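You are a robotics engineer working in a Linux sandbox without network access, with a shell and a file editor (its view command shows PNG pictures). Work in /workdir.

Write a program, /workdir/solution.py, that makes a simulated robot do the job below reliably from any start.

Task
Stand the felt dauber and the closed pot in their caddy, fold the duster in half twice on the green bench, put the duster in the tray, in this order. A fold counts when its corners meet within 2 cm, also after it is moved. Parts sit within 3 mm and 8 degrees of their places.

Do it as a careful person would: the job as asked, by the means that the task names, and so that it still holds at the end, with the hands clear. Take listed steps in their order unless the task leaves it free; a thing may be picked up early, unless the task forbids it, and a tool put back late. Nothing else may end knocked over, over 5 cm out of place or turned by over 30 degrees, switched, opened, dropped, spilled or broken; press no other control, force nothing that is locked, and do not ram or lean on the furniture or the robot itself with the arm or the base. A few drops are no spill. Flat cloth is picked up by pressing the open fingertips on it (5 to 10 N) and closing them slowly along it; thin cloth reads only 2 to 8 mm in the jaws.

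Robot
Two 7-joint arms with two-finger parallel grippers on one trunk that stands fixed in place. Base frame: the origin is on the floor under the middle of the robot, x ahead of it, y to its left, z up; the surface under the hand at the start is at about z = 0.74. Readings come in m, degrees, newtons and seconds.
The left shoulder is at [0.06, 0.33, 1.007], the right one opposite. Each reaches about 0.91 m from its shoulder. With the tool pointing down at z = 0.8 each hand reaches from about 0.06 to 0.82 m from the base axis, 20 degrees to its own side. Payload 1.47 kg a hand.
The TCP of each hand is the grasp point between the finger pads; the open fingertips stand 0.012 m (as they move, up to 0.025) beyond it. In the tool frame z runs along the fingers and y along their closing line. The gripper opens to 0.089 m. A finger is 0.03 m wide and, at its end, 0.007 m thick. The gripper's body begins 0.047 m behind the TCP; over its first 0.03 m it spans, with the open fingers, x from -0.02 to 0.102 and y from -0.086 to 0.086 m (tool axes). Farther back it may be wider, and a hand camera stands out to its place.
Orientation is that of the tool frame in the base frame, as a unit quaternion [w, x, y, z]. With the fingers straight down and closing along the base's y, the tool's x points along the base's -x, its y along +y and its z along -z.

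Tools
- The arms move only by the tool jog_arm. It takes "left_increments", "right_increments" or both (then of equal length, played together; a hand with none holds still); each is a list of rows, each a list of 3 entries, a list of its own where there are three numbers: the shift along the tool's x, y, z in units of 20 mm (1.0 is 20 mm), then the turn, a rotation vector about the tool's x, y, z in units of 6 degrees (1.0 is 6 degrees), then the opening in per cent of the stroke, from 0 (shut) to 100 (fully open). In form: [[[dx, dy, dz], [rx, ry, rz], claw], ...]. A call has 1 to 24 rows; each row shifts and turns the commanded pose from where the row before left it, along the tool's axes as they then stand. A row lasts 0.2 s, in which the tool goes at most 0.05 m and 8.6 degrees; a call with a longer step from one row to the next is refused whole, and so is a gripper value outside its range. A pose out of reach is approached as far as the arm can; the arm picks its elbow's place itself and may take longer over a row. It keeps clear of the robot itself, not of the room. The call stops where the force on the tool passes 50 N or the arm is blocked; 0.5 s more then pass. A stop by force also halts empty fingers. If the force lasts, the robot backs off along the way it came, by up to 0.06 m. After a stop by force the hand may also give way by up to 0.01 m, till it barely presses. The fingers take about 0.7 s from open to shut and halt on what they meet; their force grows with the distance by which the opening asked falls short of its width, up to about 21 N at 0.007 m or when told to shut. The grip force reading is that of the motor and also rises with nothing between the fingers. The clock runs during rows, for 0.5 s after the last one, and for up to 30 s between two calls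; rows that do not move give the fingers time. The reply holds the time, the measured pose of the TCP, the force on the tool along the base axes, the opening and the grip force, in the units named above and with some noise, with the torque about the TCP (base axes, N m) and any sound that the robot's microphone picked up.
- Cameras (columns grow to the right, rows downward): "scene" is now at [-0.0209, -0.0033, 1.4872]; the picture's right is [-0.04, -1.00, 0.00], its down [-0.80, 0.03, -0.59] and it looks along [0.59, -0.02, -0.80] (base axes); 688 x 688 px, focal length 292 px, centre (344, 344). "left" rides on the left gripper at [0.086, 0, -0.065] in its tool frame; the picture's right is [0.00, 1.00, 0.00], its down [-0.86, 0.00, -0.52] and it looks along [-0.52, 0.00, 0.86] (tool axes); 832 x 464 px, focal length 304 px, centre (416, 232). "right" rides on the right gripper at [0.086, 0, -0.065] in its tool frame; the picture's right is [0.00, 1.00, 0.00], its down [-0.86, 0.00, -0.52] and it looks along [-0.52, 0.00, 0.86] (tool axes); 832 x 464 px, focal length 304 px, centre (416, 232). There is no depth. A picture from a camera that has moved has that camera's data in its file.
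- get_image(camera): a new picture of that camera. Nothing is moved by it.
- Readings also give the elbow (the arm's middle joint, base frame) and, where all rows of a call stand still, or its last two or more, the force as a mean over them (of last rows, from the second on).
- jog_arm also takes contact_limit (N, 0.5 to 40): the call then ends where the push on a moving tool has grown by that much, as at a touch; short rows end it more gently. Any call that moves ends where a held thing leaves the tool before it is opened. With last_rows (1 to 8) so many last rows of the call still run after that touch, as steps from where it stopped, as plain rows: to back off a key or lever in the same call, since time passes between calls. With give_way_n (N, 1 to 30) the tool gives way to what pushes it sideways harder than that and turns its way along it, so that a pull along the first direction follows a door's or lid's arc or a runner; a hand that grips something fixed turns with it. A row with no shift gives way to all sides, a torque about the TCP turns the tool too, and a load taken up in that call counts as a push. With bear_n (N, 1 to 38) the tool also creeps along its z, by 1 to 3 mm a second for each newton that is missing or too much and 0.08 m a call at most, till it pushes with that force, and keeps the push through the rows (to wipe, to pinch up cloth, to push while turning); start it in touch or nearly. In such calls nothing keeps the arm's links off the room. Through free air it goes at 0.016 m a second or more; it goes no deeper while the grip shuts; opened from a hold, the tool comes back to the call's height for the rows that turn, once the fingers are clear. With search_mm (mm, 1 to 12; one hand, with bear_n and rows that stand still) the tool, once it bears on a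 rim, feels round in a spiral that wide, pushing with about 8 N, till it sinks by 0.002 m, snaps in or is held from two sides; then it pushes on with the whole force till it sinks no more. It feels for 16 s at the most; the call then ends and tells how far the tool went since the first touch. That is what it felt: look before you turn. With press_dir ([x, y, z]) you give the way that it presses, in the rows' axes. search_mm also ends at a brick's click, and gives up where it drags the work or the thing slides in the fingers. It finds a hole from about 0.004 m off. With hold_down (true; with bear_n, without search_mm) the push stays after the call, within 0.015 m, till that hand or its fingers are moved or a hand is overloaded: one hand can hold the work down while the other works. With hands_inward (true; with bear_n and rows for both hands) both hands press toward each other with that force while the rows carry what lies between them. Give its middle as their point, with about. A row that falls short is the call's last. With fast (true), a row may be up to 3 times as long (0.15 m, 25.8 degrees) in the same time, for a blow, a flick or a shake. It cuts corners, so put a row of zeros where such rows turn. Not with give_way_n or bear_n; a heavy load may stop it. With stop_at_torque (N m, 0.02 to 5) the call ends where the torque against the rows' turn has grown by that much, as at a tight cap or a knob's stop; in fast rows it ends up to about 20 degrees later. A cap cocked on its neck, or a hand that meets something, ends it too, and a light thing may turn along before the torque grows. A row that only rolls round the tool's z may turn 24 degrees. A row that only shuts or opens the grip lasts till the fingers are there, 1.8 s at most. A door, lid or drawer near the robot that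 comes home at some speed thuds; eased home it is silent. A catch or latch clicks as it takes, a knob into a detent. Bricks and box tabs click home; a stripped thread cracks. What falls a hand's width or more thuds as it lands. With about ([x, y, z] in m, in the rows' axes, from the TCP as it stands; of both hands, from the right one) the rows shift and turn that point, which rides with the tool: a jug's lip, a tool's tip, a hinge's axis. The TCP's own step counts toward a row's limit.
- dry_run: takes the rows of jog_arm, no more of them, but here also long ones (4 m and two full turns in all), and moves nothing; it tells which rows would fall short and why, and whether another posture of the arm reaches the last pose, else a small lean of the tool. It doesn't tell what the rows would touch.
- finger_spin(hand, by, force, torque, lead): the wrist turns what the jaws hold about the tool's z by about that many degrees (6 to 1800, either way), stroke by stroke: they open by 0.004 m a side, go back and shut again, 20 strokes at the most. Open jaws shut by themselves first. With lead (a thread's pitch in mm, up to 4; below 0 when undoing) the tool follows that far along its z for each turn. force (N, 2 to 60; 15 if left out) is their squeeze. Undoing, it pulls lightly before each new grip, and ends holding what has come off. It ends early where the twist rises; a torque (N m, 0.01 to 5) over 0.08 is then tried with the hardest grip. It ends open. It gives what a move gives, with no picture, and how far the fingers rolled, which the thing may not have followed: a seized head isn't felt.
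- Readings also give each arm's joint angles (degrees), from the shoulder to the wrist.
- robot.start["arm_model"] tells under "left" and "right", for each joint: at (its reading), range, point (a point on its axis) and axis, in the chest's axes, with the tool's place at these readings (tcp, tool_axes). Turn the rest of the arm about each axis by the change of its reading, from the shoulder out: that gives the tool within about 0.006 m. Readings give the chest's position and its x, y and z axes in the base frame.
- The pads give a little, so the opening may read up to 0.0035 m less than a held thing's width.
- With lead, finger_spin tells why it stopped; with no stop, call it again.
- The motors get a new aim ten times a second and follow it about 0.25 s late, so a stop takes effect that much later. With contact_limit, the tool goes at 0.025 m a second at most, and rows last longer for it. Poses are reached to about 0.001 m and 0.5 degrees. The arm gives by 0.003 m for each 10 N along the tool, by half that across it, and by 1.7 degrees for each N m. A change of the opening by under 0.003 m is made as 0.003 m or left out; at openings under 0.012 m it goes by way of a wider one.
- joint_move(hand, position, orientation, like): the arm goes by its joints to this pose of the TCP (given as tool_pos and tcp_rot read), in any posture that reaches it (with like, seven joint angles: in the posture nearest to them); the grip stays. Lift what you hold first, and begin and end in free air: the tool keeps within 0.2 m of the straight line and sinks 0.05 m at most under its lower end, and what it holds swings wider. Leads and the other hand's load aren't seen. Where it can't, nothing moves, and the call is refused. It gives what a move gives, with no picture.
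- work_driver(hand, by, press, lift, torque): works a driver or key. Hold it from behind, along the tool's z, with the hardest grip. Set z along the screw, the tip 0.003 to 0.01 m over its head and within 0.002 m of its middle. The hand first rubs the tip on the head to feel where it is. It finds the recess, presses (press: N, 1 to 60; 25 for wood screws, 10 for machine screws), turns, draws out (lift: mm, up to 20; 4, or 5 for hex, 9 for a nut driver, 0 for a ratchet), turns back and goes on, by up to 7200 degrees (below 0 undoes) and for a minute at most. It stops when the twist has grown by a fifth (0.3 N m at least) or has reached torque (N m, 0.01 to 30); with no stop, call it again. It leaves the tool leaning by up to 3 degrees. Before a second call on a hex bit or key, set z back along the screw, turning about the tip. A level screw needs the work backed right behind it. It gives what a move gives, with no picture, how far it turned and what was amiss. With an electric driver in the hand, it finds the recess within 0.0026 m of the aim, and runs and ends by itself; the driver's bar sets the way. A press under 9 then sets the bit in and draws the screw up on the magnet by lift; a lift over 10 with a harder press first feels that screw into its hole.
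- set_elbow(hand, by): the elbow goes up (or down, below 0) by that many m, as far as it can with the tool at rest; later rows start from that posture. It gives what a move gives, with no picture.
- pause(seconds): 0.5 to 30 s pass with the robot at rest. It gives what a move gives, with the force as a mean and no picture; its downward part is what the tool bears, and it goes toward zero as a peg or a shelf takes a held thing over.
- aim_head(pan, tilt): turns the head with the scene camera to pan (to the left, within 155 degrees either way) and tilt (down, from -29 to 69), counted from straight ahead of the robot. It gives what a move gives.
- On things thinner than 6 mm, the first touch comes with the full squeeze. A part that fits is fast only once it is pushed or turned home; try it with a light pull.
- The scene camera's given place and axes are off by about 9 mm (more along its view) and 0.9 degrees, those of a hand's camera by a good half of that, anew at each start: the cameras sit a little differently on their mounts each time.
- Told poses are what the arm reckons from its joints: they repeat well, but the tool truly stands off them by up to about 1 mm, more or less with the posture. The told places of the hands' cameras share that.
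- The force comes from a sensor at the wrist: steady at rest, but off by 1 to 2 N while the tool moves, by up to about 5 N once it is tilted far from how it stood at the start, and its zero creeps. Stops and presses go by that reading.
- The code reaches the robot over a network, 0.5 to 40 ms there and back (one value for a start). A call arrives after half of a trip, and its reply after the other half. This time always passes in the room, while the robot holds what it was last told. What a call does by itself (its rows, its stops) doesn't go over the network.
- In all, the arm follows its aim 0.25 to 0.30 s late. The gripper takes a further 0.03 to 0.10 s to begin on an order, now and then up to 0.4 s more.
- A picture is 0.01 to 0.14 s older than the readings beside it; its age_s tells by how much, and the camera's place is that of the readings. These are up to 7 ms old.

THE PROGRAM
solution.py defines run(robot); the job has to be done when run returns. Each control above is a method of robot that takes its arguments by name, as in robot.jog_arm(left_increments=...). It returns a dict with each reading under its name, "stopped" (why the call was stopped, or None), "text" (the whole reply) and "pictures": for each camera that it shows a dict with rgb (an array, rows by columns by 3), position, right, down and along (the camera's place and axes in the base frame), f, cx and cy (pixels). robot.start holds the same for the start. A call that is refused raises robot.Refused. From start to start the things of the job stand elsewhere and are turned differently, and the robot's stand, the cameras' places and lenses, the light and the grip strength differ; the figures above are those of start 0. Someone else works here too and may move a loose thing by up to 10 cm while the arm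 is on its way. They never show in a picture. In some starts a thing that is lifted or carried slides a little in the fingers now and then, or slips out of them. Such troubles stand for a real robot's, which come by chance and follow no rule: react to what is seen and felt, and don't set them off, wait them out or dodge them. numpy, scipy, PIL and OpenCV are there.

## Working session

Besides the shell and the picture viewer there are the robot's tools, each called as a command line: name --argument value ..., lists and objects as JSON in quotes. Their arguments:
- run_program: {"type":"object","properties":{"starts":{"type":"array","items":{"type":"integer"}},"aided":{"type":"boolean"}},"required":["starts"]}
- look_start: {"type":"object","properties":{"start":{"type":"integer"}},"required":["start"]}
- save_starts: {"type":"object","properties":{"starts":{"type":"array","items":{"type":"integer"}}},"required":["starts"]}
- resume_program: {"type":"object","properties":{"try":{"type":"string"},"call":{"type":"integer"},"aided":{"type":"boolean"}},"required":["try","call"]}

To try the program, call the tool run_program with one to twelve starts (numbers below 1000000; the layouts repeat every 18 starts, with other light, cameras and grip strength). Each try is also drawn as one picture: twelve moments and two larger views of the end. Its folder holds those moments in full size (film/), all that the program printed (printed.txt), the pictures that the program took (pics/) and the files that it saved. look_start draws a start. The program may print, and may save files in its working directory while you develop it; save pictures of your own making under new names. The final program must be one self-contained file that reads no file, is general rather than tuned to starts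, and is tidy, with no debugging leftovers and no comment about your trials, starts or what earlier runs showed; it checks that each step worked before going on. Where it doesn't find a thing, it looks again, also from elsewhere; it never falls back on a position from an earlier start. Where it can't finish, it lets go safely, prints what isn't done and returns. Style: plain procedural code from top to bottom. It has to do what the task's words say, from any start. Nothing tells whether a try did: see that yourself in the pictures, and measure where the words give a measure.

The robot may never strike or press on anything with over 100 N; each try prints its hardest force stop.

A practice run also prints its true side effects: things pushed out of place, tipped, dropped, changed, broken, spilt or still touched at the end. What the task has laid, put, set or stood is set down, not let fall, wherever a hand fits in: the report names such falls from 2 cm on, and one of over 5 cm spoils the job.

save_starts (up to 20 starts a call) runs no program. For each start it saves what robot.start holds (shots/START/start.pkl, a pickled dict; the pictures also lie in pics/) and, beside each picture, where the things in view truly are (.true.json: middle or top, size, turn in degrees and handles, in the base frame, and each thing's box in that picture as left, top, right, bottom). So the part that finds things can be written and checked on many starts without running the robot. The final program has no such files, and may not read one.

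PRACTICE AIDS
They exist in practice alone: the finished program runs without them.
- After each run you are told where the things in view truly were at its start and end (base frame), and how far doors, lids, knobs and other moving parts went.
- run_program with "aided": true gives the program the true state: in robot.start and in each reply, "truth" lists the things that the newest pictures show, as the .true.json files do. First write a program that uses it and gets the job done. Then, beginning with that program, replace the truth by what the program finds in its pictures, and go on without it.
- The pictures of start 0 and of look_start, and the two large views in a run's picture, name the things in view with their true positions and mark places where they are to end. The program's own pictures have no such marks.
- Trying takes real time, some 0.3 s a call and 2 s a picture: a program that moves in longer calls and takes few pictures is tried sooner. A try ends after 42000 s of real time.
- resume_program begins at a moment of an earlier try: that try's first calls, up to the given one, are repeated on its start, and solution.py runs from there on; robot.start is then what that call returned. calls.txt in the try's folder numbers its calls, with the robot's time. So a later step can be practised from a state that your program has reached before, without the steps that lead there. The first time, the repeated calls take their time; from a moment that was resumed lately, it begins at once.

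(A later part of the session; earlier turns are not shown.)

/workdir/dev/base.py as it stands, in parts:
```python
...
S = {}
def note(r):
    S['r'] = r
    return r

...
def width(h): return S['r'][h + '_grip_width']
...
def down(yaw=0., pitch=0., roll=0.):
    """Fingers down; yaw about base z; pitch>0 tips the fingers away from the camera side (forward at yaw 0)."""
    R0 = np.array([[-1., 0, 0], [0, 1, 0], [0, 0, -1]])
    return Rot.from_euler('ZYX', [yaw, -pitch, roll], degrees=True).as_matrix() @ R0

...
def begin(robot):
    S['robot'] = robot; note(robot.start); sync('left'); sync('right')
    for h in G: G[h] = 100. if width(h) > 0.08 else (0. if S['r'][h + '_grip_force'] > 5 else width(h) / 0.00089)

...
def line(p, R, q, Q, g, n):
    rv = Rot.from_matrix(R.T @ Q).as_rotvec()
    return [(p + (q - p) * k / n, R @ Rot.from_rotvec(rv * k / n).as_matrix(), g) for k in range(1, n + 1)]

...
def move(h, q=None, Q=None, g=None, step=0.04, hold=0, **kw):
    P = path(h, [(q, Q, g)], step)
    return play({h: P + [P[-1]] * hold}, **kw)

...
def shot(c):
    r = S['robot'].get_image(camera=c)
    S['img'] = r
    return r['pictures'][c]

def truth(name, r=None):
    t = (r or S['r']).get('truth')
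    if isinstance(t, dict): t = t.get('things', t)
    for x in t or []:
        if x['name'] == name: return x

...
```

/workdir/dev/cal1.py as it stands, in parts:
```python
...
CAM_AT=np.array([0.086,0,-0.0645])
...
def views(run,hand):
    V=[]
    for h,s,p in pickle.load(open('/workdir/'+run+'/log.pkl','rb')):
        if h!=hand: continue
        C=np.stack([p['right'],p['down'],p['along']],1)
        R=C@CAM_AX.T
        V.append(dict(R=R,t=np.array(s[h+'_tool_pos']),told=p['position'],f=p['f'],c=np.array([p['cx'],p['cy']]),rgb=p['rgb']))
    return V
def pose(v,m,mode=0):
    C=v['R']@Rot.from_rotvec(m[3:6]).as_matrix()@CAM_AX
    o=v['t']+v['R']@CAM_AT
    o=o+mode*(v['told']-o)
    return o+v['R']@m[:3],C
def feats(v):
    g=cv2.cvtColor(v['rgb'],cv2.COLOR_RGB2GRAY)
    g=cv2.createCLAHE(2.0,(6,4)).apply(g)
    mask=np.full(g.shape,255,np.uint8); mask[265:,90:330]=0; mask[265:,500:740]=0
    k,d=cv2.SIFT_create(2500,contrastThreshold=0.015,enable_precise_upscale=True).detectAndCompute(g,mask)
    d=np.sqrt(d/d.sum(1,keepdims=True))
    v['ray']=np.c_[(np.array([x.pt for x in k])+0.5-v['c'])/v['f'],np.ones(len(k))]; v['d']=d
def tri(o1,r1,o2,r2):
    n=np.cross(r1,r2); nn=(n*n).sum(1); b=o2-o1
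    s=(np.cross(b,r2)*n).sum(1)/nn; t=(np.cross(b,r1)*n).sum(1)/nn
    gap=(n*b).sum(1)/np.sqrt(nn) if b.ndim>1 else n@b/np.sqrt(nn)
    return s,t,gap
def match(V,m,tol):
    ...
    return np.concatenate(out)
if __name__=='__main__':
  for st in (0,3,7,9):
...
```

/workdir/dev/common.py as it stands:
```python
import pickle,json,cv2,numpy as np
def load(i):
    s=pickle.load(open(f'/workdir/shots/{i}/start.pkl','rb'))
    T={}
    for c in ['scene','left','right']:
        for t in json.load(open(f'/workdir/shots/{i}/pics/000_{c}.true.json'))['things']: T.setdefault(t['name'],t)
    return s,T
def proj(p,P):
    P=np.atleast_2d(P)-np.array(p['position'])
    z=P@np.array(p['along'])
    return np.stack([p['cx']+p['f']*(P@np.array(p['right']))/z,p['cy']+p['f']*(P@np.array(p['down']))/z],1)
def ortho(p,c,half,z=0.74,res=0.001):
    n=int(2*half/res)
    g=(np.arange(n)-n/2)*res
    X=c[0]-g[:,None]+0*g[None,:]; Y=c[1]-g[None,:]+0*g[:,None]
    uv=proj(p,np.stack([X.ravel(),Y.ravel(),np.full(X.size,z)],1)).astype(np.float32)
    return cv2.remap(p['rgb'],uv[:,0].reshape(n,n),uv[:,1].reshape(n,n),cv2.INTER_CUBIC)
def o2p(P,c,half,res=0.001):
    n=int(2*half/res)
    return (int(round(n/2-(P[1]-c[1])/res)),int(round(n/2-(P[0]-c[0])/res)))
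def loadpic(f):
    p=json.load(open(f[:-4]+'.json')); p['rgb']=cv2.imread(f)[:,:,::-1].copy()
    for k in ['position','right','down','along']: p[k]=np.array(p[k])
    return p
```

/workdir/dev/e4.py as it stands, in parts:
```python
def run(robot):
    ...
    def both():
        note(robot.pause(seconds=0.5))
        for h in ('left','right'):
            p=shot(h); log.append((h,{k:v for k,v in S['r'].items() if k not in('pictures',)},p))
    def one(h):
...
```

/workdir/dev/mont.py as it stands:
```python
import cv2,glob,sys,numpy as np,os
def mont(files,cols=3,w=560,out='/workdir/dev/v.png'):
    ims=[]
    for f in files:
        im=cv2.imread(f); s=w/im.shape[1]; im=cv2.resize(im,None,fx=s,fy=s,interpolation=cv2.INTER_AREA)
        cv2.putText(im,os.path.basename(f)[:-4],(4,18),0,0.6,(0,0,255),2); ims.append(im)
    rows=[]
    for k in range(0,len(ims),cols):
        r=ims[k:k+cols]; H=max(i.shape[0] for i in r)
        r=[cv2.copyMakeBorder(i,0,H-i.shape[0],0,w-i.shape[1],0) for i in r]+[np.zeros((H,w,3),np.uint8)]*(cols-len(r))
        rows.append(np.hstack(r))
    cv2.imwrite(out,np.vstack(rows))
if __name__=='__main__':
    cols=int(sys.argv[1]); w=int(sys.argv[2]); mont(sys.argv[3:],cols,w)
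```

```bash
cd /workdir/dev; cat > cal3.py <<'E'
from cal1 import *
def resid3(x,V,M):
    m=x[:6]; e=x[6:].reshape(-1,6)
    P=[]
    for v,d in zip(V,e):
        o,C=pose(v,m); P.append((o+d[:3],Rot.from_rotvec(d[3:]).as_matrix()@C))
    out=[]
    for i,j,ra,rb in M:
        s,t,gap=tri(P[i][0],ra@P[i][1].T,P[j][0],rb@P[j][1].T)
        out.append(gap/np.hypot(s,t)*303)
    return np.concatenate(out+[(e/np.array([.002]*3+[.004]*3)).ravel()*0.5])
for st in (3,9):
    V=views(f'runs/007_start{st}','right')
    for v in V: feats(v)
    M=match(V,np.zeros(6),0.025)
    x=np.zeros(6+6*len(V))
    for sc in (3,1,0.5):
        r=least_squares(resid3,x,args=(V,M),loss='cauchy',f_scale=sc,x_scale='jac',max_nfev=15); x=r.x
    f=r.fun[:-6*len(V)]
    print(st,len(f),(np.abs(f)<1).sum(),np.median(np.abs(f)),x[:3]*1000,np.degrees(x[3:6]))
    for v,e in zip(V,x[6:].reshape(-1,6)): print(v['t'],(e[:3]*1000).round(1),np.degrees(e[3:]).round(2), ((v['told']-v['t']-v['R']@CAM_AT)*1000).round(1))
E
python3 cal3.py; cd ..; python3 -c "
import cv2,numpy as np
a=[cv2.imread(f'runs/007_start{s}/pics/050_right.png')[100:420,300:832] for s in (0,3,7,9)]
cv2.imwrite('dev/v.png',cv2.resize(np.vstack([np.hstack(a[:2]),np.hstack(a[2:])]),None,fx=1.5,fy=1.5,interpolation=cv2.INTER_CUBIC))"
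```

```text
3 1829 953 0.9177645604938235 [-1.407  -4.5998  0.9191] [-0.2582  0.1254 -0.653 ]
[ 0.4256 -0.1826  1.0512] [ 0.4  0.  -0.6] [0.05 0.07 0.04] [ 1.8 -1.  -0.6]
[ 0.4006 -0.2     1.0295] [-0.2  0.4 -1.1] [-0.08  0.1   0.07] [ 1.9 -0.4 -0.6]
[ 0.4502 -0.0998  1.0296] [-1.8 -0.1  0.5] [ 0.1  -0.15 -0.05] [ 2.3 -0.5 -0.6]
[ 0.4001 -0.0999  0.9794] [-0.6 -0.2 -0.2] [ 0.1   0.01 -0.01] [ 2.1 -0.7 -0.4]
[ 0.4002 -0.0999  0.9492] [-2.   0.9  1.4] [-0.15 -0.45  0.03] [ 2.4 -0.8 -0.4]
[ 0.4004 -0.1     0.8694] [-0.9 -0.1  0. ] [-0.03 -0.32 -0.03] [ 2.4 -0.8 -0.6]
[ 0.3996 -0.0997  0.8344] [ 0.8 -0.3 -0.1] [ 0.11  0.11 -0.05] [ 2.1 -0.8 -0.6]
[ 0.3012 -0.0499  0.87  ] [-0.4 -0.5  0.2] [-0.09 -0.05 -0.02] [ 2.1 -0.7 -0.4]
[ 0.3012 -0.0494  0.8347] [-0.1  1.4 -0.2] [-0.66  0.08  0.21] [ 2.2 -0.6 -0.7]
[ 0.3705 -0.0499  0.8344] [0.  0.7 1.3] [-0.43 -0.39 -0.04] [ 2.6 -0.7 -0.9]
[0.372  0.0629 0.8692] [ 0.2 -0.3  0.5] [-0.09  0.11 -0.04] [ 2.  -0.5 -0.7]
[0.3718 0.0638 0.8349] [ 0.4 -1.4 -1.3] [ 0.38  0.11 -0.07] [ 2.4 -0.9 -0.5]
[0.4416 0.0634 0.8338] [0.2 1.1 0.6] [-0.24 -0.11  0.03] [ 2.2 -0.7 -0.4]
[ 0.3836 -0.2023  0.8693] [ 2.7 -0.5 -0.3] [0.06 0.53 0.01] [ 2.3 -0.9 -0.3]
[ 0.3836 -0.2028  0.8336] [ 0.7 -0.5 -0.2] [ 0.04  0.04 -0.06] [ 2.5 -0.7 -0.2]
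[ 0.4539 -0.2024  0.8339] [ 0.9 -0.3 -0.2] [0.15 0.04 0.03] [ 2.4 -0.8 -0.4]
9 1325 654 1.0219654115204013 [ 3.3334  0.2521 -5.3   ] [-0.329   0.0257  0.0748]
[ 0.4336 -0.1622  1.0306] [-0.9  0.8  0.5] [-0.2   0.05 -0.05] [-0.7  1.8 -0.5]
[ 0.5504 -0.2495  1.0299] [-0.7 -2.2  2.8] [ 0.1  -0.12  0.  ] [-0.3  2.  -0.3]
[ 0.6008 -0.1499  1.0303] [0.1 0.9 0.2] [ 0.   -0.01 -0.06] [-0.5  1.7 -0.4]
[ 0.5507 -0.15    0.98  ] [ 0.  -0.1 -0.9] [ 0.09 -0.03  0.06] [-0.5  1.5 -0.4]
[ 0.5504 -0.1502  0.9494] [ 3.6 -0.  -1.2] [0.06 0.71 0.04] [ 0.   1.5 -0.2]
[ 0.5504 -0.1501  0.8696] [ 5.4 -0.  -1.2] [0.12 1.1  0.05] [-0.2  1.5 -0.1]
[ 0.55   -0.1504  0.8347] [-1.6  0.9  2.5] [-0.23 -0.99 -0.01] [-0.1  1.8 -0.4]
[ 0.4547 -0.0723  0.8701] [ 5.3  2.  -0.9] [-0.31  0.69  0.45] [-0.2  1.7 -0.3]
[ 0.4546 -0.0722  0.835 ] [ 5.7 -0.4 -0.2] [0.11 1.83 0.22] [-0.1  1.7 -0.1]
[ 0.5243 -0.0726  0.8347] [1.4 0.4 1.2] [-0.28  0.19 -0.11] [-0.2  1.7 -0.5]
[0.6292 0.04   0.8697] [ 0.1 -0.4 -0.1] [ 0.02  0.   -0.  ] [-0.4  1.6 -0.4]
[0.6293 0.0399 0.8348] [-0.6 -0.4  0.7] [-0.   -0.03 -0.  ] [-0.3  1.8 -0.4]
[0.6786 0.0385 0.835 ] [-0.3 -0.7  1.6] [-0.01 -0.09  0.1 ] [-0.2  1.8 -0.6]
[ 0.463  -0.2105  0.8711] [-0.8 -0.4 -0.7] [ 0.04  0.12 -0.41] [-0.2  1.7 -0.7]
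[ 0.4636 -0.2103  0.8358] [-5.  -0.8 -0.8] [-0.06 -1.71 -0.79] [-0.3  1.4 -0.5]
[ 0.5332 -0.2108  0.8352] [ 0.7  0.5 -0.2] [-0.02 -0.07 -0.  ] [ 0.1  2.  -0.6]
```

View /workdir/dev/v.png

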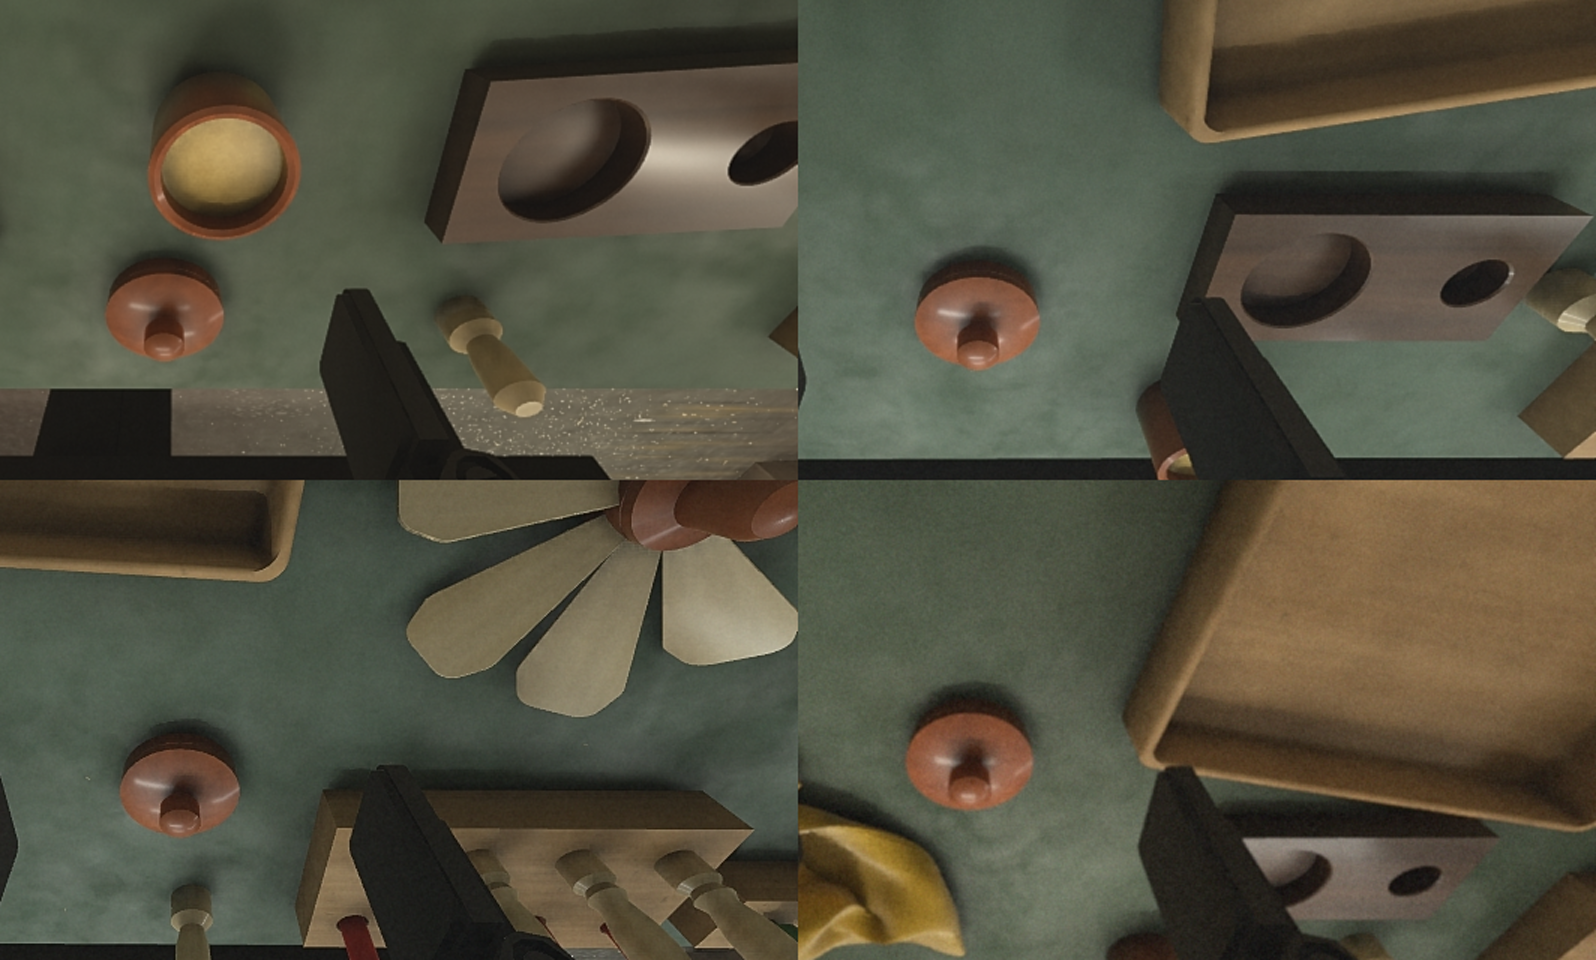

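```bash
cd /workdir; python3 -c "
import cv2,numpy as np,glob
f=sorted(glob.glob('runs/007_start0/pics/*right.png'))
A=np.stack([cv2.imread(x) for x in f]).astype(np.float32)
m=A.mean(0)[270:,60:780]
m=np.clip((m/255)**0.7*1.6*255,0,255).astype(np.uint8)
m=cv2.resize(m,None,fx=2.4,fy=2.4,interpolation=cv2.INTER_CUBIC)
l=cv2.resize(np.clip((A.mean(0)[280:,100:320]/255)**0.7*1.9*255,0,255).astype(np.uint8),None,fx=5,fy=5,interpolation=cv2.INTER_CUBIC)
for x in range(100,320,20): cv2.putText(l,str(x),((x-100)*5,12),0,0.4,(0,0,255),1); cv2.line(l,((x-100)*5,14),((x-100)*5,24),(0,0,255))
for y in range(300,464,20): cv2.putText(l,str(y),(0,(y-280)*5),0,0.4,(0,0,255),1); cv2.line(l,(25,(y-280)*5),(40,(y-280)*5),(0,0,255))
l=cv2.copyMakeBorder(l,0,0,0,m.shape[1]-l.shape[1],0)
cv2.imwrite('dev/v.png',np.vstack([m,l]))"
```

```text
(no output)
```

View /workdir/dev/v.png

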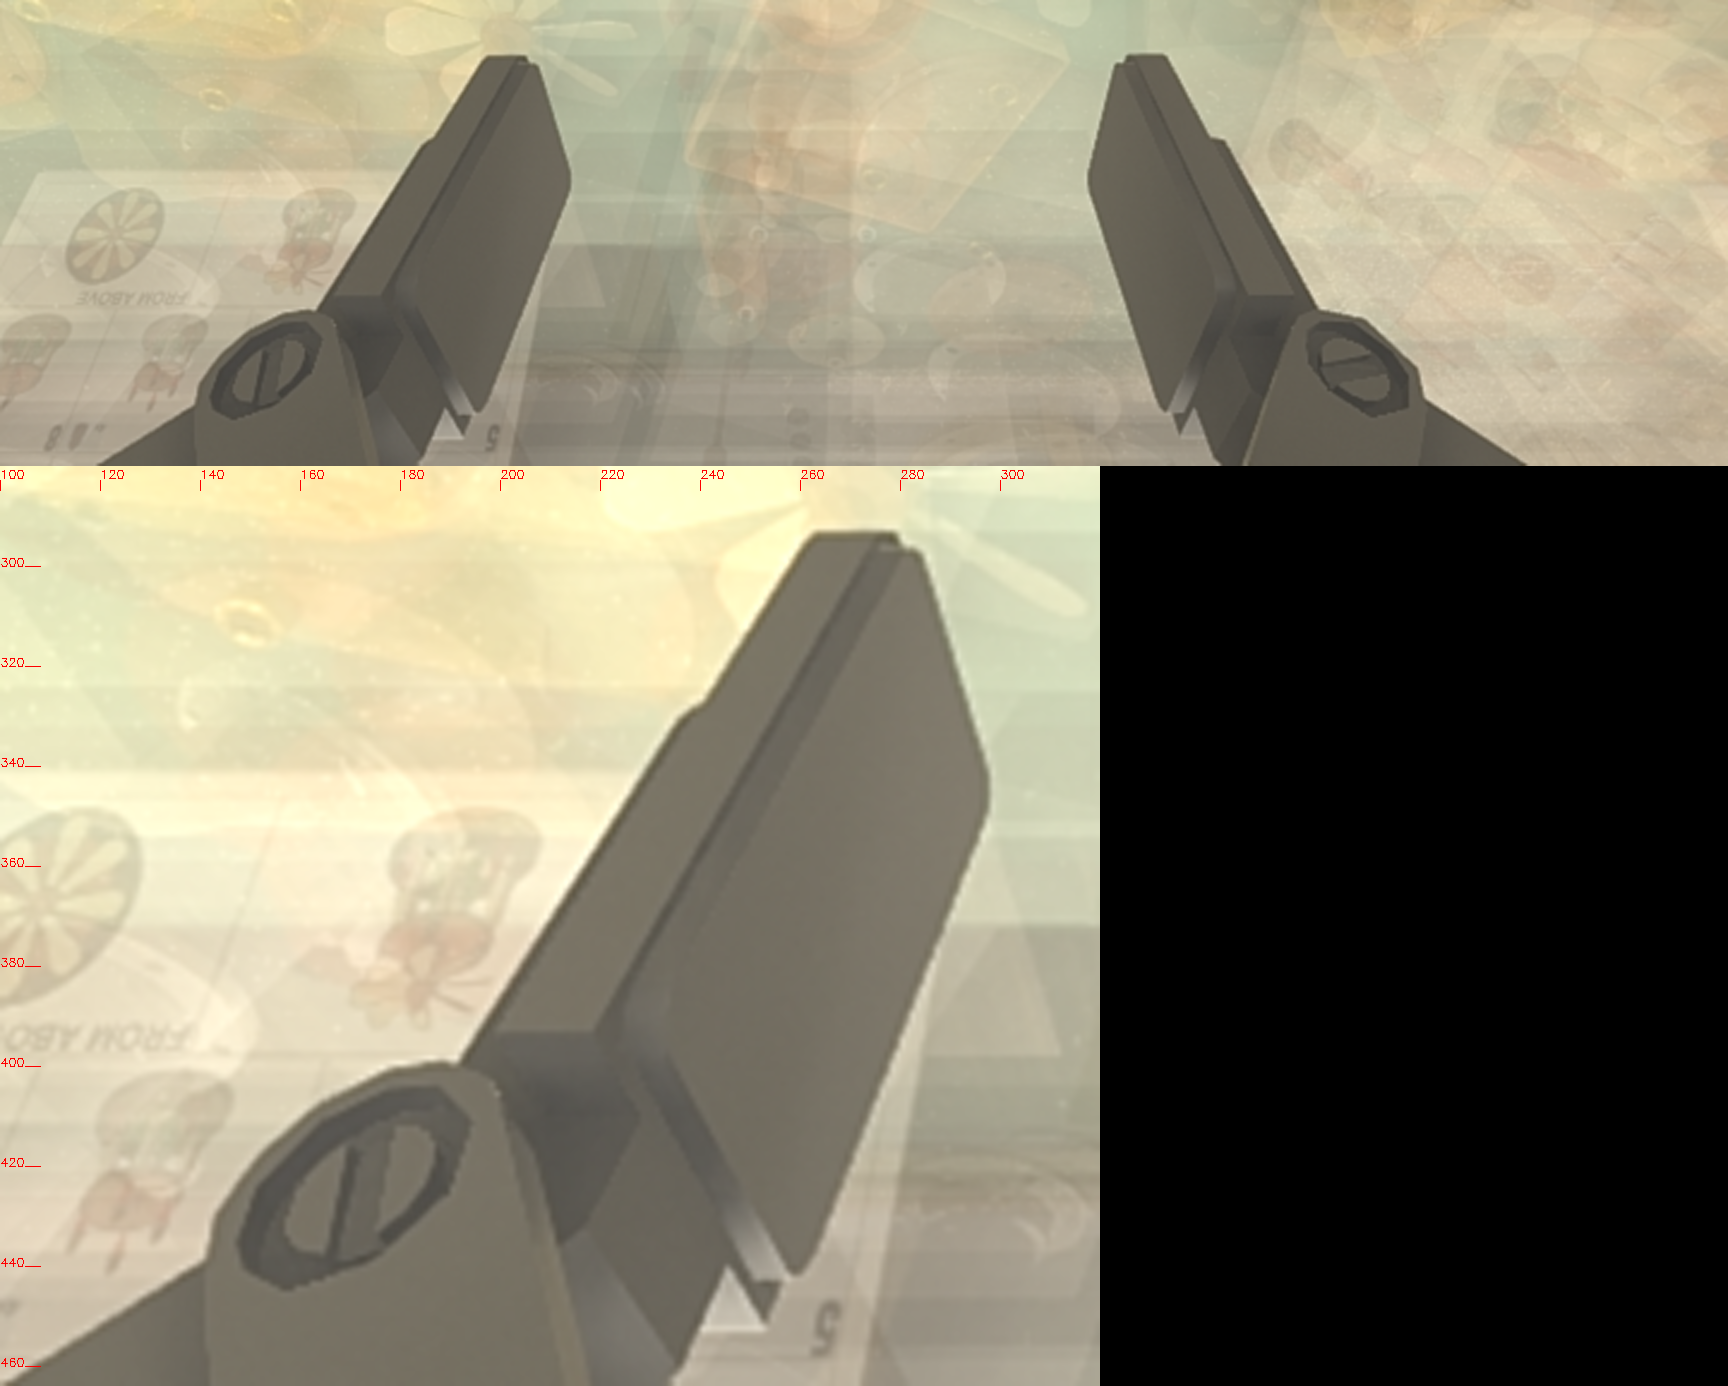

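```bash
cd /workdir/dev; cat > cal4.py <<'E'
from cal1 import *
from scipy.ndimage import map_coordinates
import glob
SIFT={(0,'right'):[6.1,4.1,-8.3,-.05,-.2,.06],(0,'left'):[-6.05,-.8,9.9,-.34,-.47,0],(3,'right'):[-.5,-4.2,1.2,-.2,-.05,-.6],(3,'left'):[7.9,-.8,-5.6,.23,-.14,-.02],
(7,'right'):[3.2,-1.5,-6.8,.2,-.5,.08],(7,'left'):[-2.1,-1,-3,.27,-.03,-.28],(9,'right'):[2.8,.24,-5.3,-.24,-.2,.16],(9,'left'):[1,3.4,3.7,.04,-.09,-.14]}
def m6(v): return np.r_[np.array(v[:3])/1000,np.radians(v[3:])]
def prj(m,P,f=303.6):
    C=Rot.from_rotvec(m[3:]).as_matrix()@CAM_AX
    q=(P-CAM_AT-m[:3])@C
    return q[:,:2]/q[:,2:]*f+[415.5,231.5]
def back(m,uv,ax,val):
    C=Rot.from_rotvec(m[3:]).as_matrix()@CAM_AX
    r=C@np.r_[(np.array(uv)-[415.5,231.5])/303.6,1]; o=CAM_AT+m[:3]
    return o+r*(val-o[ax])/r[ax]
m=m6(SIFT[0,'right'])
for n,uv,ax,val in [('S4',(285,299),1,-.0444),('S4',(297,338),1,-.0444),('S5',(296,352),1,-.0444),('S5',(263,435),1,-.0444),('S3',(263,293),0,.0145),('S3',(278,293),0,.0145),('S1',(261,295),0,.0145),('S1',(241,328),0,.0145),('S2',(235,332),0,.0125),('S2',(193,398),0,.0125)]:
    print(n,back(m,uv,ax,val)*1000)
E
python3 cal4.py
```

```text
S4 [ 12.0713 -44.4     10.5596]
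S4 [ -9.622 -44.4    10.66 ]
S5 [-13.6044 -44.4      6.9974]
S5 [-13.1905 -44.4    -24.0018]
S3 [ 14.5    -52.1972  11.1678]
S3 [ 14.5    -46.6568  11.1567]
S1 [ 14.5    -52.4772  10.1117]
S1 [ 14.5    -52.3183  -5.1546]
S2 [ 12.5    -54.9248  -5.0611]
S2 [ 12.5    -55.0091 -26.8875]
```

```bash
cd /workdir/dev; cat > cal5.py <<'E'
from cal4 import *
def model(q):
    x1,y1,x2,y2,x3,z3,z4,x5=q
    segs=[((x1,y1,9),(x1,y1,-3),8,-1),((x2,y2,-8),(x2,y2,-23),12,-1),((x3,-51,z3),(x3,-48,z3),5,1),((11,-44.4,z4),(-8,-44.4,z4),10,1),((x5,-44.4,5),(x5,-44.4,-21),16,1)]
    P=[];D=[];Sg=[]
    for s in (1,-1):
        for a,b,n,sg in segs:
            a=np.array(a)*[1,s,1]/1000;b=np.array(b)*[1,s,1]/1000
            P.append(np.linspace(a,b,n)); D.append(np.tile((b-a)/np.linalg.norm(b-a),(n,1))); Sg+= [sg*s]*n
    return np.vstack(P),np.vstack(D),np.array(Sg)
def normals(m,P,D,Sg):
    u=prj(m,P); t=prj(m,P+D*1e-3)-u; t/=np.linalg.norm(t,axis=1,keepdims=True)
    return u,np.c_[t[:,1],-t[:,0]]*Sg[:,None]
def samp(g,U): return map_coordinates(g,[U[...,1],U[...,0]],order=1,mode='nearest')
def edges(g,u,n,r):
    s=np.arange(-r,r+.01,.25)
    pr=samp(g,u[:,None]+n[:,None]*(s+.75)[None,:,None])-samp(g,u[:,None]+n[:,None]*(s-.75)[None,:,None])
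    k=np.clip(pr.argmax(1),1,len(s)-2); i=np.arange(len(k))
    a,b,c=pr[i,k-1],pr[i,k],pr[i,k+1]
    return u+n*(s[k]+.25*np.clip(.5*(a-c)/np.minimum(a-2*b+c,-1e-9),-1,1))[:,None],b
def fit(rgb,q):
    P,D,Sg=model(q)
    g=cv2.GaussianBlur(rgb.astype(np.float32).mean(2),(0,0),.8)
    gl=np.log(cv2.GaussianBlur(g,(0,0),1.2)+10)
    best=(-1e9,)
    G=np.stack(np.meshgrid(*[np.arange(-.016,.0161,.001)]*3),-1).reshape(-1,3)
    _,n=normals(np.zeros(6),P,D,Sg)
    qq=(P[None]-CAM_AT-G[:,None])@CAM_AX; U=qq[...,:2]/qq[...,2:]*303.6+[415.5,231.5]
    sc=np.clip(samp(gl,U+2.5*n)-samp(gl,U-2.5*n),-.3,.3).mean(1)
    m=np.r_[G[sc.argmax()],0,0,0]
    for r in (5,3,2):
        u,n=normals(m,P,D,Sg); e,w=edges(g,u,n,r); w=np.clip(w/8,0,1)
        f=lambda x:np.r_[w*((prj(x,P)-e)*n).sum(1),x[3:]/np.radians(.35)*.3]
        R=least_squares(f,m,loss='cauchy',f_scale=.4,x_scale=[.001]*3+[.003]*3); m=R.x
    return m,e,n,w,np.median(np.abs(R.fun[:-3])),sc.max()
q=np.array([14.5,-52.4,12.5,-55,14.5,11.15,10.6,-13.4])
if __name__=='__main__':
  for it in range(2):
    obs=[]
    for (st,h),v in SIFT.items():
        V=views(f'runs/007_start{st}',h)
        m,e,n,w,res,sc=fit(np.mean([x['rgb'] for x in V],0),q); obs.append((m,e,n,w,m6(v)))
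        m1=fit(V[0]['rgb'],q)[0]
        print(st,h,(m[:3]*1000).round(1),np.degrees(m[3:]).round(2),round(res,2),round(sc,2),'sift',v,'single',(m1[:3]*1000).round(1),np.degrees(m1[3:]).round(2))
    for i in range(18):
        s,T=load(i)
        for h in ('left','right'):
            m,e,n,w,res,sc=fit(s['pictures'][h]['rgb'],q); obs.append((m,e,n,w,None))
            if res>.25 or sc<.24: print('bad',i,h,res,sc)
    ms=np.array([o[0] for o in obs[8:]]); print('mean',ms.mean(0)[:3]*1000,np.degrees(ms.mean(0)[3:]),'sd',ms.std(0)[:3]*1000,np.degrees(ms.std(0)[3:]))
    def F(x):
        P=model(x[:8])[0]; out=[]
        for k,(m,e,n,w,s) in enumerate(obs):
            mm=x[8+6*k:14+6*k]*1e-3
            out.append(w*((prj(mm,P)-e)*n).sum(1))
            out.append(mm[3:]/np.radians(.35)*.3 if s is None else (mm-s)/np.r_[[.001]*3,[np.radians(.15)]*3]*.3)
        out.append((x[:8]-q)*.1)
        return np.concatenate(out)
    R=least_squares(F,np.r_[q,np.concatenate([o[0] for o in obs])*1000],loss='soft_l1',f_scale=.4,max_nfev=12)
    q=R.x[:8]; print('q',q)
E
time python3 cal5.py | tail -24
```

```text
bad 7 left 0.2549216045410295 0.28908053
bad 8 left 0.2843872471221618 0.29075536
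bad 8 right 0.2525252545854426 0.27538323
bad 9 right 0.2532442964923189 0.29115793
bad 10 right 0.2894266443684821 0.2984795
bad 11 left 0.31018739818224406 0.24106368
bad 12 left 0.4318289703254488 0.29462177
bad 12 right 0.2834782586042377 0.29584754
bad 15 left 0.2813562324986486 0.29841986
bad 16 left 0.2680155956104738 0.2971855
bad 16 right 0.30077733946045593 0.29627833
bad 17 left 0.34785796320700973 0.28027728
mean [ 0.4588 -0.64   -1.3025] [ 0.0288 -0.0542  0.0594] sd [2.9906 2.0356 5.7336] [0.4858 0.6714 0.3587]
q [ 16.3013 -51.24     9.2778 -57.4647  15.5903  10.3427  10.8024 -14.2297]
0 right [ 5.6  4.5 -8.6] [-0.01  0.11  0.12] 0.08 0.3 sift [6.1, 4.1, -8.3, -0.05, -0.2, 0.06] single [ 5.7  4.1 -8.7] [-0.12  0.08 -0.  ]
0 left [-4.8  0.1  8.9] [-0.27 -0.46  0.04] 0.14 0.3 sift [-6.05, -0.8, 9.9, -0.34, -0.47, 0] single [-4.9  0.4  8.9] [-0.16 -0.44  0.17]
3 right [-0.7 -3.7  0.9] [-0.08  0.05 -0.36] 0.08 0.3 sift [-0.5, -4.2, 1.2, -0.2, -0.05, -0.6] single [-0.7 -4.   0.9] [-0.17  0.05 -0.45]
3 left [ 7.9 -1.9 -5.8] [ 0.09  0.1  -0.09] 0.06 0.3 sift [7.9, -0.8, -5.6, 0.23, -0.14, -0.02] single [ 7.8 -1.9 -5.9] [ 0.05  0.12 -0.09]
7 right [ 3.  -2.  -5.9] [ 0.16 -0.35  0.15] 0.09 0.3 sift [3.2, -1.5, -6.8, 0.2, -0.5, 0.08] single [ 3.  -2.3 -5.8] [ 0.08 -0.39  0.08]
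7 left [-1.9 -2.2 -3.3] [ 0.08  0.04 -0.37] 0.06 0.3 sift [-2.1, -1, -3, 0.27, -0.03, -0.28] single [-2.1 -2.1 -3.5] [ 0.08  0.17 -0.35]
9 right [ 2.3  0.6 -5. ] [-0.21 -0.04  0.27] 0.15 0.3 sift [2.8, 0.24, -5.3, -0.24, -0.2, 0.16] single [ 2.4  0.5 -4.9] [-0.26 -0.18  0.27]
9 left [1.  1.7 3.9] [-0.25  0.16 -0.28] 0.11 0.3 sift [1, 3.4, 3.7, 0.04, -0.09, -0.14] single [1.  1.8 4. ] [-0.22  0.1  -0.23]
mean [ 0.3801 -0.8815 -1.2681] [-0.0496  0.1042 -0.0105] sd [3.5062 2.6799 5.4314] [0.3209 0.3088 0.2618]
q [ 16.2474 -51.2489   8.409  -58.077   15.5672  10.2874  10.7509 -14.2839]
real	0m40.930s
user	0m39.947s
sys	0m3.735s
```

```bash
cd /workdir/dev; cat > geo1.py <<'E'
from cal5 import *
q=np.array([16.25,-51.25,8.4,-58.1,15.57,10.29,10.75,-14.28])
def pic(v,m):
    o,C=pose(v,m); return dict(position=o,right=C[:,0],down=C[:,1],along=C[:,2],f=v['f'],cx=415.5,cy=231.5,rgb=v['rgb'])
if __name__=='__main__':
  rows=[]
  for st in (0,3,7):
    V=views(f'runs/007_start{st}','right'); m=fit(np.mean([x['rgb'] for x in V],0),q)[0]
    s,T=load(st); c=np.array(T['caddy']['centre']); a=np.radians(T['caddy']['yaw'])
    ims=[]
    for k in (0,5):
        p=pic(V[k],m); res=0.0002
        u,v=np.meshgrid(np.arange(-400,400)*res,np.arange(-210,210)*res)
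        P=np.stack([c[0]+u*np.cos(a)+v*np.sin(a),c[1]+u*np.sin(a)-v*np.cos(a),0*u+.756],-1)
        uv=proj(p,P.reshape(-1,3)).astype(np.float32).reshape(*u.shape,2)
        im=cv2.remap(p['rgb'],uv[...,0],uv[...,1],cv2.INTER_CUBIC)[:,:,::-1]
        im=np.clip(im*1.8,0,255).astype(np.uint8).copy()
        cv2.rectangle(im,(400-337,210-170),(400+337,210+170),(0,255,255),1)
        for x in range(0,800,50): cv2.line(im,(x,205),(x,215),(0,255,0))
        ims.append(im)
    rows.append(np.hstack(ims))
  cv2.imwrite('v.png',np.vstack(rows))
E
python3 geo1.py
```

```text
S4 [ 12.0713 -44.4     10.5596]
S4 [ -9.622 -44.4    10.66 ]
S5 [-13.6044 -44.4      6.9974]
S5 [-13.1905 -44.4    -24.0018]
S3 [ 14.5    -52.1972  11.1678]
S3 [ 14.5    -46.6568  11.1567]
S1 [ 14.5    -52.4772  10.1117]
S1 [ 14.5    -52.3183  -5.1546]
S2 [ 12.5    -54.9248  -5.0611]
S2 [ 12.5    -55.0091 -26.8875]
```

View /workdir/dev/v.png

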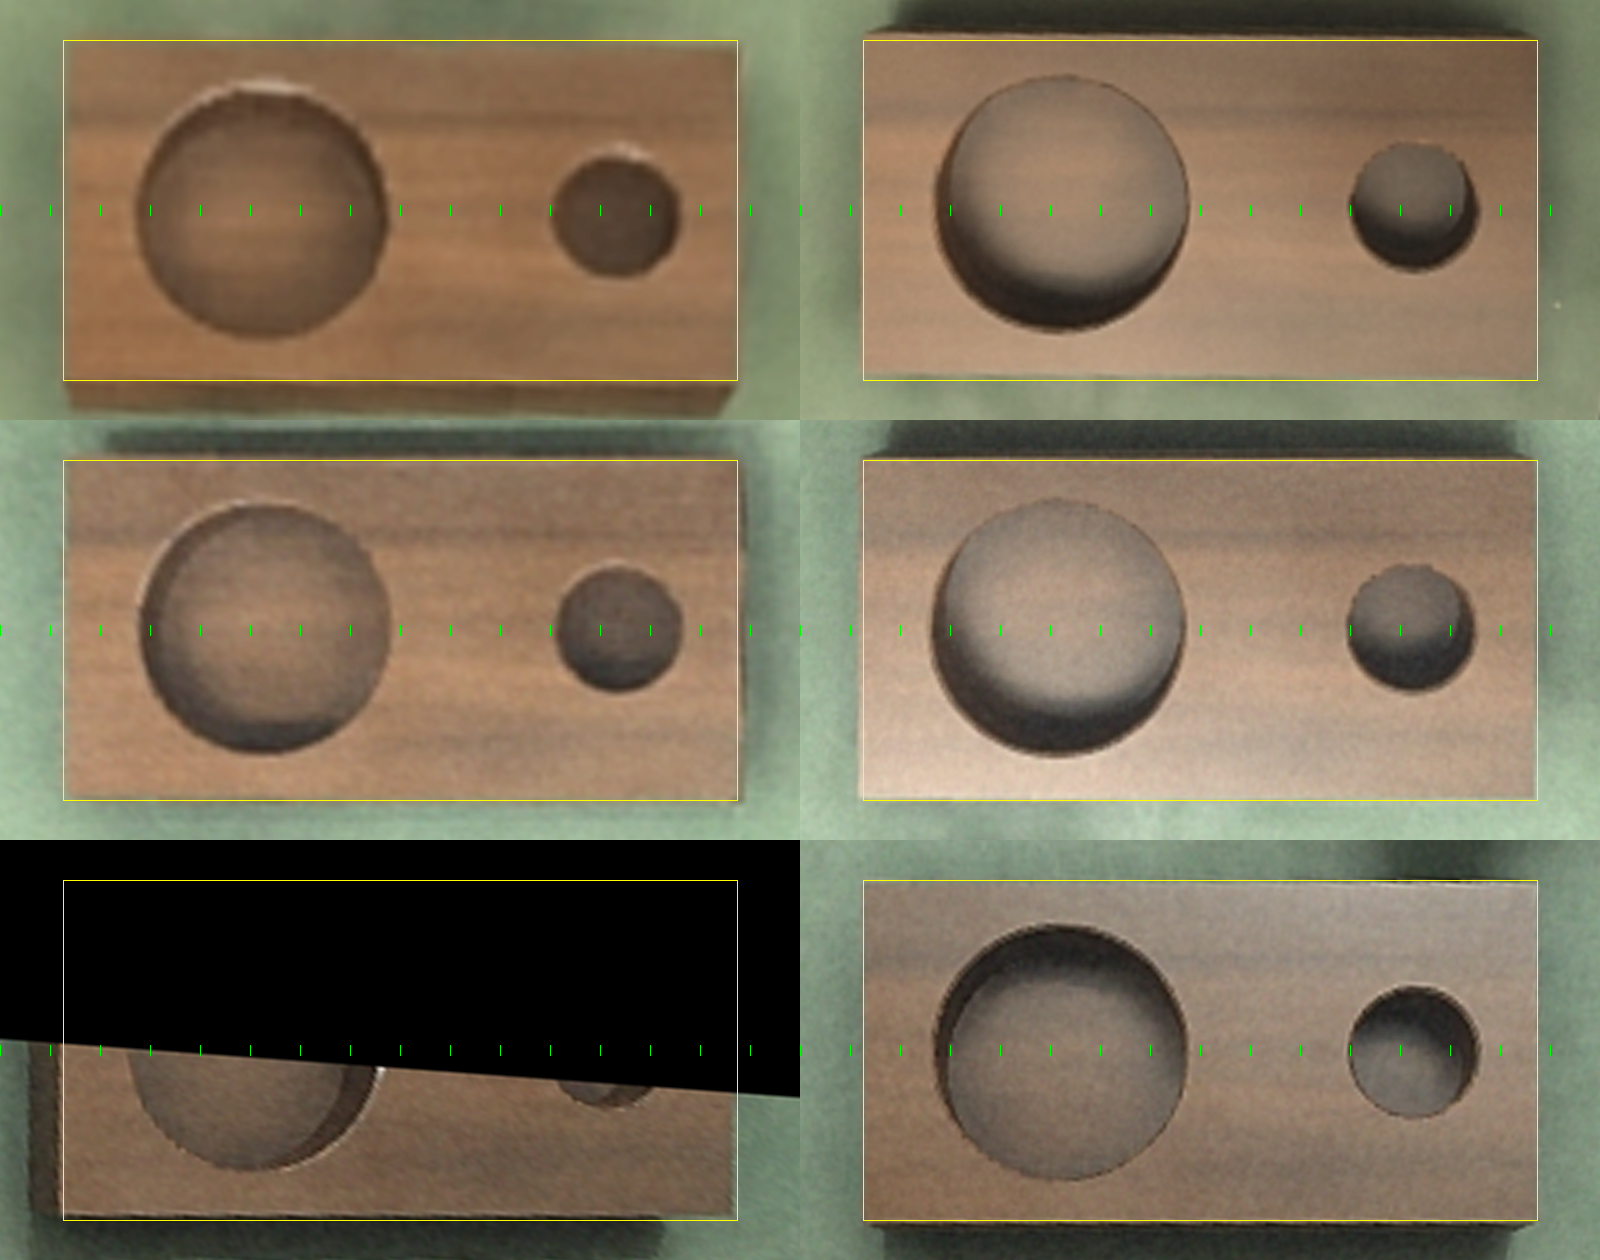

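```bash
cd /workdir; cat > dev/e5.py <<'E'
def run(robot):
    begin(robot)
    log=[]
    def one(h):
        note(robot.pause(seconds=0.5))
        p=shot(h); log.append((h,{k:v for k,v in S['r'].items() if k not in('pictures',)},p))
    def tr(n):
        t=truth(n); print('   ',n,t and (t['centre'],t['tilt'],t['foot_top_z']), S['r']['right_tool_pos'],S['r']['right_force'],width('right'),S['r']['stopped'])
    T={n:np.array(truth(n)['centre']) for n in ['caddy','turned pot','turned lid','felt dauber','duster']}
    a=np.radians(truth('caddy')['yaw']); ax=np.array([np.cos(a),np.sin(a),0])
    one('left'); one('right')
    move('left',[0.4,0.25,1.05],down(130)); move('left',[0.42,0.15,1.0],down(270)); move('left',[0.42,0.0,0.98],down(270,58))
    R=down(0)
    for n,zg,g0,dest in [('felt dauber',0.787,55,T['caddy']+0.043*ax),('turned lid',0.785,55,T['turned pot'])]:
        c=T[n]
        move('right',[c[0],c[1],0.86],R,g0); move('right',[c[0],c[1],zg],R,g0,hold=1); 
        move('right',None,None,0); tr(n); one('right')
        move('right',[c[0],c[1],0.86],R,0); move('right',[0.42,-0.13,0.97],R,0); one('left'); tr(n)
        move('right',[dest[0],dest[1],0.86],R,0); move('right',[dest[0],dest[1],zg+(0.02 if n=='felt dauber' else 0.042)],R,0,hold=2); tr(n); one('right')
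        for k in range(3):
            move('right',[dest[0],dest[1],zg],R,0,step=0.004,contact_limit=4); tr(n)
        one('right')
        move('right',None,None,g0); move('right',[dest[0],dest[1],0.87],R); one('right'); tr(n)
    c=T['turned pot']
    move('right',None,None,100)
    move('right',[c[0],c[1],0.79],R,100); move('right',None,None,0); tr('turned pot');tr('turned lid')
    move('right',[c[0],c[1],0.80],R,0); one('right'); tr('turned pot');tr('turned lid')
    move('right',[c[0],c[1],0.86],R,0); move('right',[0.42,-0.13,0.97],R,0); one('left');  tr('turned pot');tr('turned lid')
    pickle.dump(log,open('log.pkl','wb'))
E
cat dev/base.py dev/e5.py > solution.py
```

```text
(no output)
```

run_program --starts '[0]' --aided true

```text
start 0: the program ran to its end; ended at 61 s after 61 calls; force stops 0; side effects: wx lid is still touched; picture: runs/008_start0/film.png
truly, at the start (base frame, m): caddy middle [0.496, -0.263, 0.748], turned -86.0 degrees; turned pot middle [0.501, -0.103, 0.759], turned -87.0 degrees; turned lid middle [0.41, -0.083, 0.756], turned -51.0 degrees; felt dauber middle [0.403, -0.231, 0.767], turned -127.0 degrees; duster middle [0.547, 0.089, 0.759], its own corners [[0.579, 0.126, 0.743], [0.646, 0.093, 0.761], [0.447, 0.03, 0.741], [0.511, 0.157, 0.744]], 25% lying open; green bench top [0.69, -0.37, 0.74], turned 180.0 degrees; tray top [0.69, -0.236, 0.745], turned -115.0 degrees; maple pillar middle [0.462, -0.423, 0.822], turned -90.0 degrees; red candle middle [0.408, -0.423, 0.78], turned -90.0 degrees; maple pillar middle [0.462, -0.471, 0.822], turned -90.0 degrees; red candle middle [0.408, -0.471, 0.78], turned -90.0 degrees; maple pillar middle [0.462, -0.519, 0.822], turned -90.0 degrees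; red candle middle [0.408, -0.519, 0.78], turned -90.0 degrees; pillar rack middle [0.435, -0.495, 0.752], turned -90.0 degrees; maple pillar middle [0.462, -0.567, 0.822], turned -90.0 degrees; red candle middle [0.408, -0.567, 0.78], turned -90.0 degrees
truly, at the end (base frame, m): caddy middle [0.496, -0.263, 0.748], turned -86.0 degrees; turned pot middle [0.502, -0.103, 0.759], turned -87.0 degrees; turned lid middle [0.42, -0.131, 0.966], turned -52.0 degrees; felt dauber middle [0.407, -0.147, 0.751], turned 49.0 degrees; duster middle [0.547, 0.089, 0.759], its own corners [[0.579, 0.126, 0.743], [0.646, 0.093, 0.761], [0.447, 0.03, 0.741], [0.511, 0.157, 0.744]], 25% lying open; green bench top [0.69, -0.37, 0.74], turned 180.0 degrees; tray top [0.69, -0.236, 0.745], turned -115.0 degrees; maple pillar middle [0.462, -0.423, 0.822], turned -90.0 degrees; red candle middle [0.408, -0.423, 0.78], turned -90.0 degrees; tray middle [0.69, -0.236, 0.755], turned -115.0 degrees; maple pillar middle [0.462, -0.471, 0.822], turned -90.0 degrees; red candle middle [0.408, -0.471, 0.78], turned -90.0 degrees; maple pillar middle [0.462, -0.519, 0.822], turned -90.0 degrees; pillar rack middle [0.435, -0.495, 0.752], turned -90.0 degrees; red candle middle [0.408, -0.519, 0.78], turned -90.0 degrees
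None
    felt dauber ([0.407, -0.147, 0.751], 94, [0.736, 0.767]) [0.4984, -0.3055, 0.8059] [0.0, -0.2, 0.2] 0.0 None
    felt dauber ([0.407, -0.147, 0.751], 94, [0.736, 0.767]) [0.4988, -0.3058, 0.787] [0.0, 0.2, 0.2] 0.0 None
    felt dauber ([0.407, -0.147, 0.751], 94, [0.736, 0.767]) [0.4987, -0.3058, 0.787] [0.1, 0.1, 0.0] 0.0 None
    felt dauber ([0.407, -0.147, 0.751], 94, [0.736, 0.767]) [0.4987, -0.3058, 0.787] [-0.1, 0.0, 0.2] 0.0 None
    felt dauber ([0.407, -0.147, 0.751], 94, [0.736, 0.767]) [0.4988, -0.3056, 0.8693] [-0.1, 0.0, 0.0] 0.0492 None
    turned lid ([0.41, -0.083, 0.756], 0, [0.74, 0.772]) [0.4091, -0.0832, 0.7845] [-0.1, -0.2, 0.5] 0.0179 None
    turned lid ([0.421, -0.131, 0.942], 0, [0.925, 0.958]) [0.4198, -0.1308, 0.97] [0.0, 0.1, -0.3] 0.0179 None
    turned lid ([0.502, -0.104, 0.798], 0, [0.782, 0.814]) [0.5006, -0.1036, 0.8269] [0.1, 0.0, 0.1] 0.0179 None
    turned lid ([0.502, -0.103, 0.786], 0, [0.77, 0.802]) [0.5008, -0.103, 0.8145] [-0.3, -0.1, 0.8] 0.0179 stopped in row 5 (right hand): the force on the tool changed by as much as was asked; the commanded pose now lies on the row's line, as far along as the tool got
    turned lid ([0.502, -0.103, 0.786], 0, [0.77, 0.802]) [0.5009, -0.103, 0.8145] [-0.2, 0.1, 0.9] 0.0179 stopped in row 2 (right hand): the force on the tool changed by as much as was asked; the commanded pose now lies on the row's line, as far along as the tool got
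    turned lid ([0.502, -0.103, 0.786], 0, [0.77, 0.802]) [0.5011, -0.1029, 0.8145] [-0.3, -0.4, 0.9] 0.0179 stopped in row 2 (right hand): the force on the tool changed by as much as was asked; the commanded pose now lies on the row's line, as far along as the tool got
    turned lid ([0.502, -0.104, 0.786], 0, [0.77, 0.802]) [0.5002, -0.1035, 0.8694] [-0.2, 0.1, 0.1] 0.0488 None
    turned pot ([0.502, -0.103, 0.759], 0, [0.74, 0.778]) [0.5003, -0.1035, 0.7895] [0.1, -0.2, 0.3] 0.0557 None
    turned lid ([0.502, -0.103, 0.786], 0, [0.77, 0.802]) [0.5003, -0.1035, 0.7895] [0.1, -0.2, 0.3] 0.0557 None
    turned pot ([0.502, -0.103, 0.759], 0, [0.74, 0.778]) [0.5, -0.1036, 0.7997] [0.1, 0.0, 0.0] 0.0557 None
    turned lid ([0.502, -0.104, 0.796], 0, [0.78, 0.812]) [0.5, -0.1036, 0.7997] [0.1, 0.0, 0.0] 0.0557 None
    turned pot ([0.502, -0.103, 0.759], 0, [0.74, 0.778]) [0.4187, -0.1308, 0.9695] [0.2, -0.1, -0.2] 0.0557 None
    turned lid ([0.42, -0.131, 0.966], 0, [0.95, 0.982]) [0.4187, -0.1308, 0.9695] [0.2, -0.1, -0.2] 0.0557 None
```

```bash
cd /workdir; head -8 runs/008_start0/printed.txt | cut -c1-300; python3 dev/mont.py 3 560 $(ls runs/008_start0/pics/*.png | grep -v /000_ | tail -n +3)
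```

```text
    felt dauber ([0.403, -0.231, 0.767], 1, [0.74, 0.794]) [0.4034, -0.2308, 0.7871] [0.1, 0.2, 0.0] 0.0191 None
STOP stopped in row 4 (right hand): the held thing left the tool; the commanded pose is now the measured one
    felt dauber ([0.407, -0.147, 0.751], 94, [0.736, 0.767]) [0.4198, -0.1305, 0.9687] [0.1, -0.2, 0.1] 0.0 None
    felt dauber ([0.407, -0.147, 0.751], 94, [0.736, 0.767]) [0.4984, -0.3055, 0.8059] [0.0, -0.2, 0.2] 0.0 None
    felt dauber ([0.407, -0.147, 0.751], 94, [0.736, 0.767]) [0.4988, -0.3058, 0.787] [0.0, 0.2, 0.2] 0.0 None
    felt dauber ([0.407, -0.147, 0.751], 94, [0.736, 0.767]) [0.4987, -0.3058, 0.787] [0.1, 0.1, 0.0] 0.0 None
    felt dauber ([0.407, -0.147, 0.751], 94, [0.736, 0.767]) [0.4987, -0.3058, 0.787] [-0.1, 0.0, 0.2] 0.0 None
    felt dauber ([0.407, -0.147, 0.751], 94, [0.736, 0.767]) [0.4988, -0.3056, 0.8693] [-0.1, 0.0, 0.0] 0.0492 None
```

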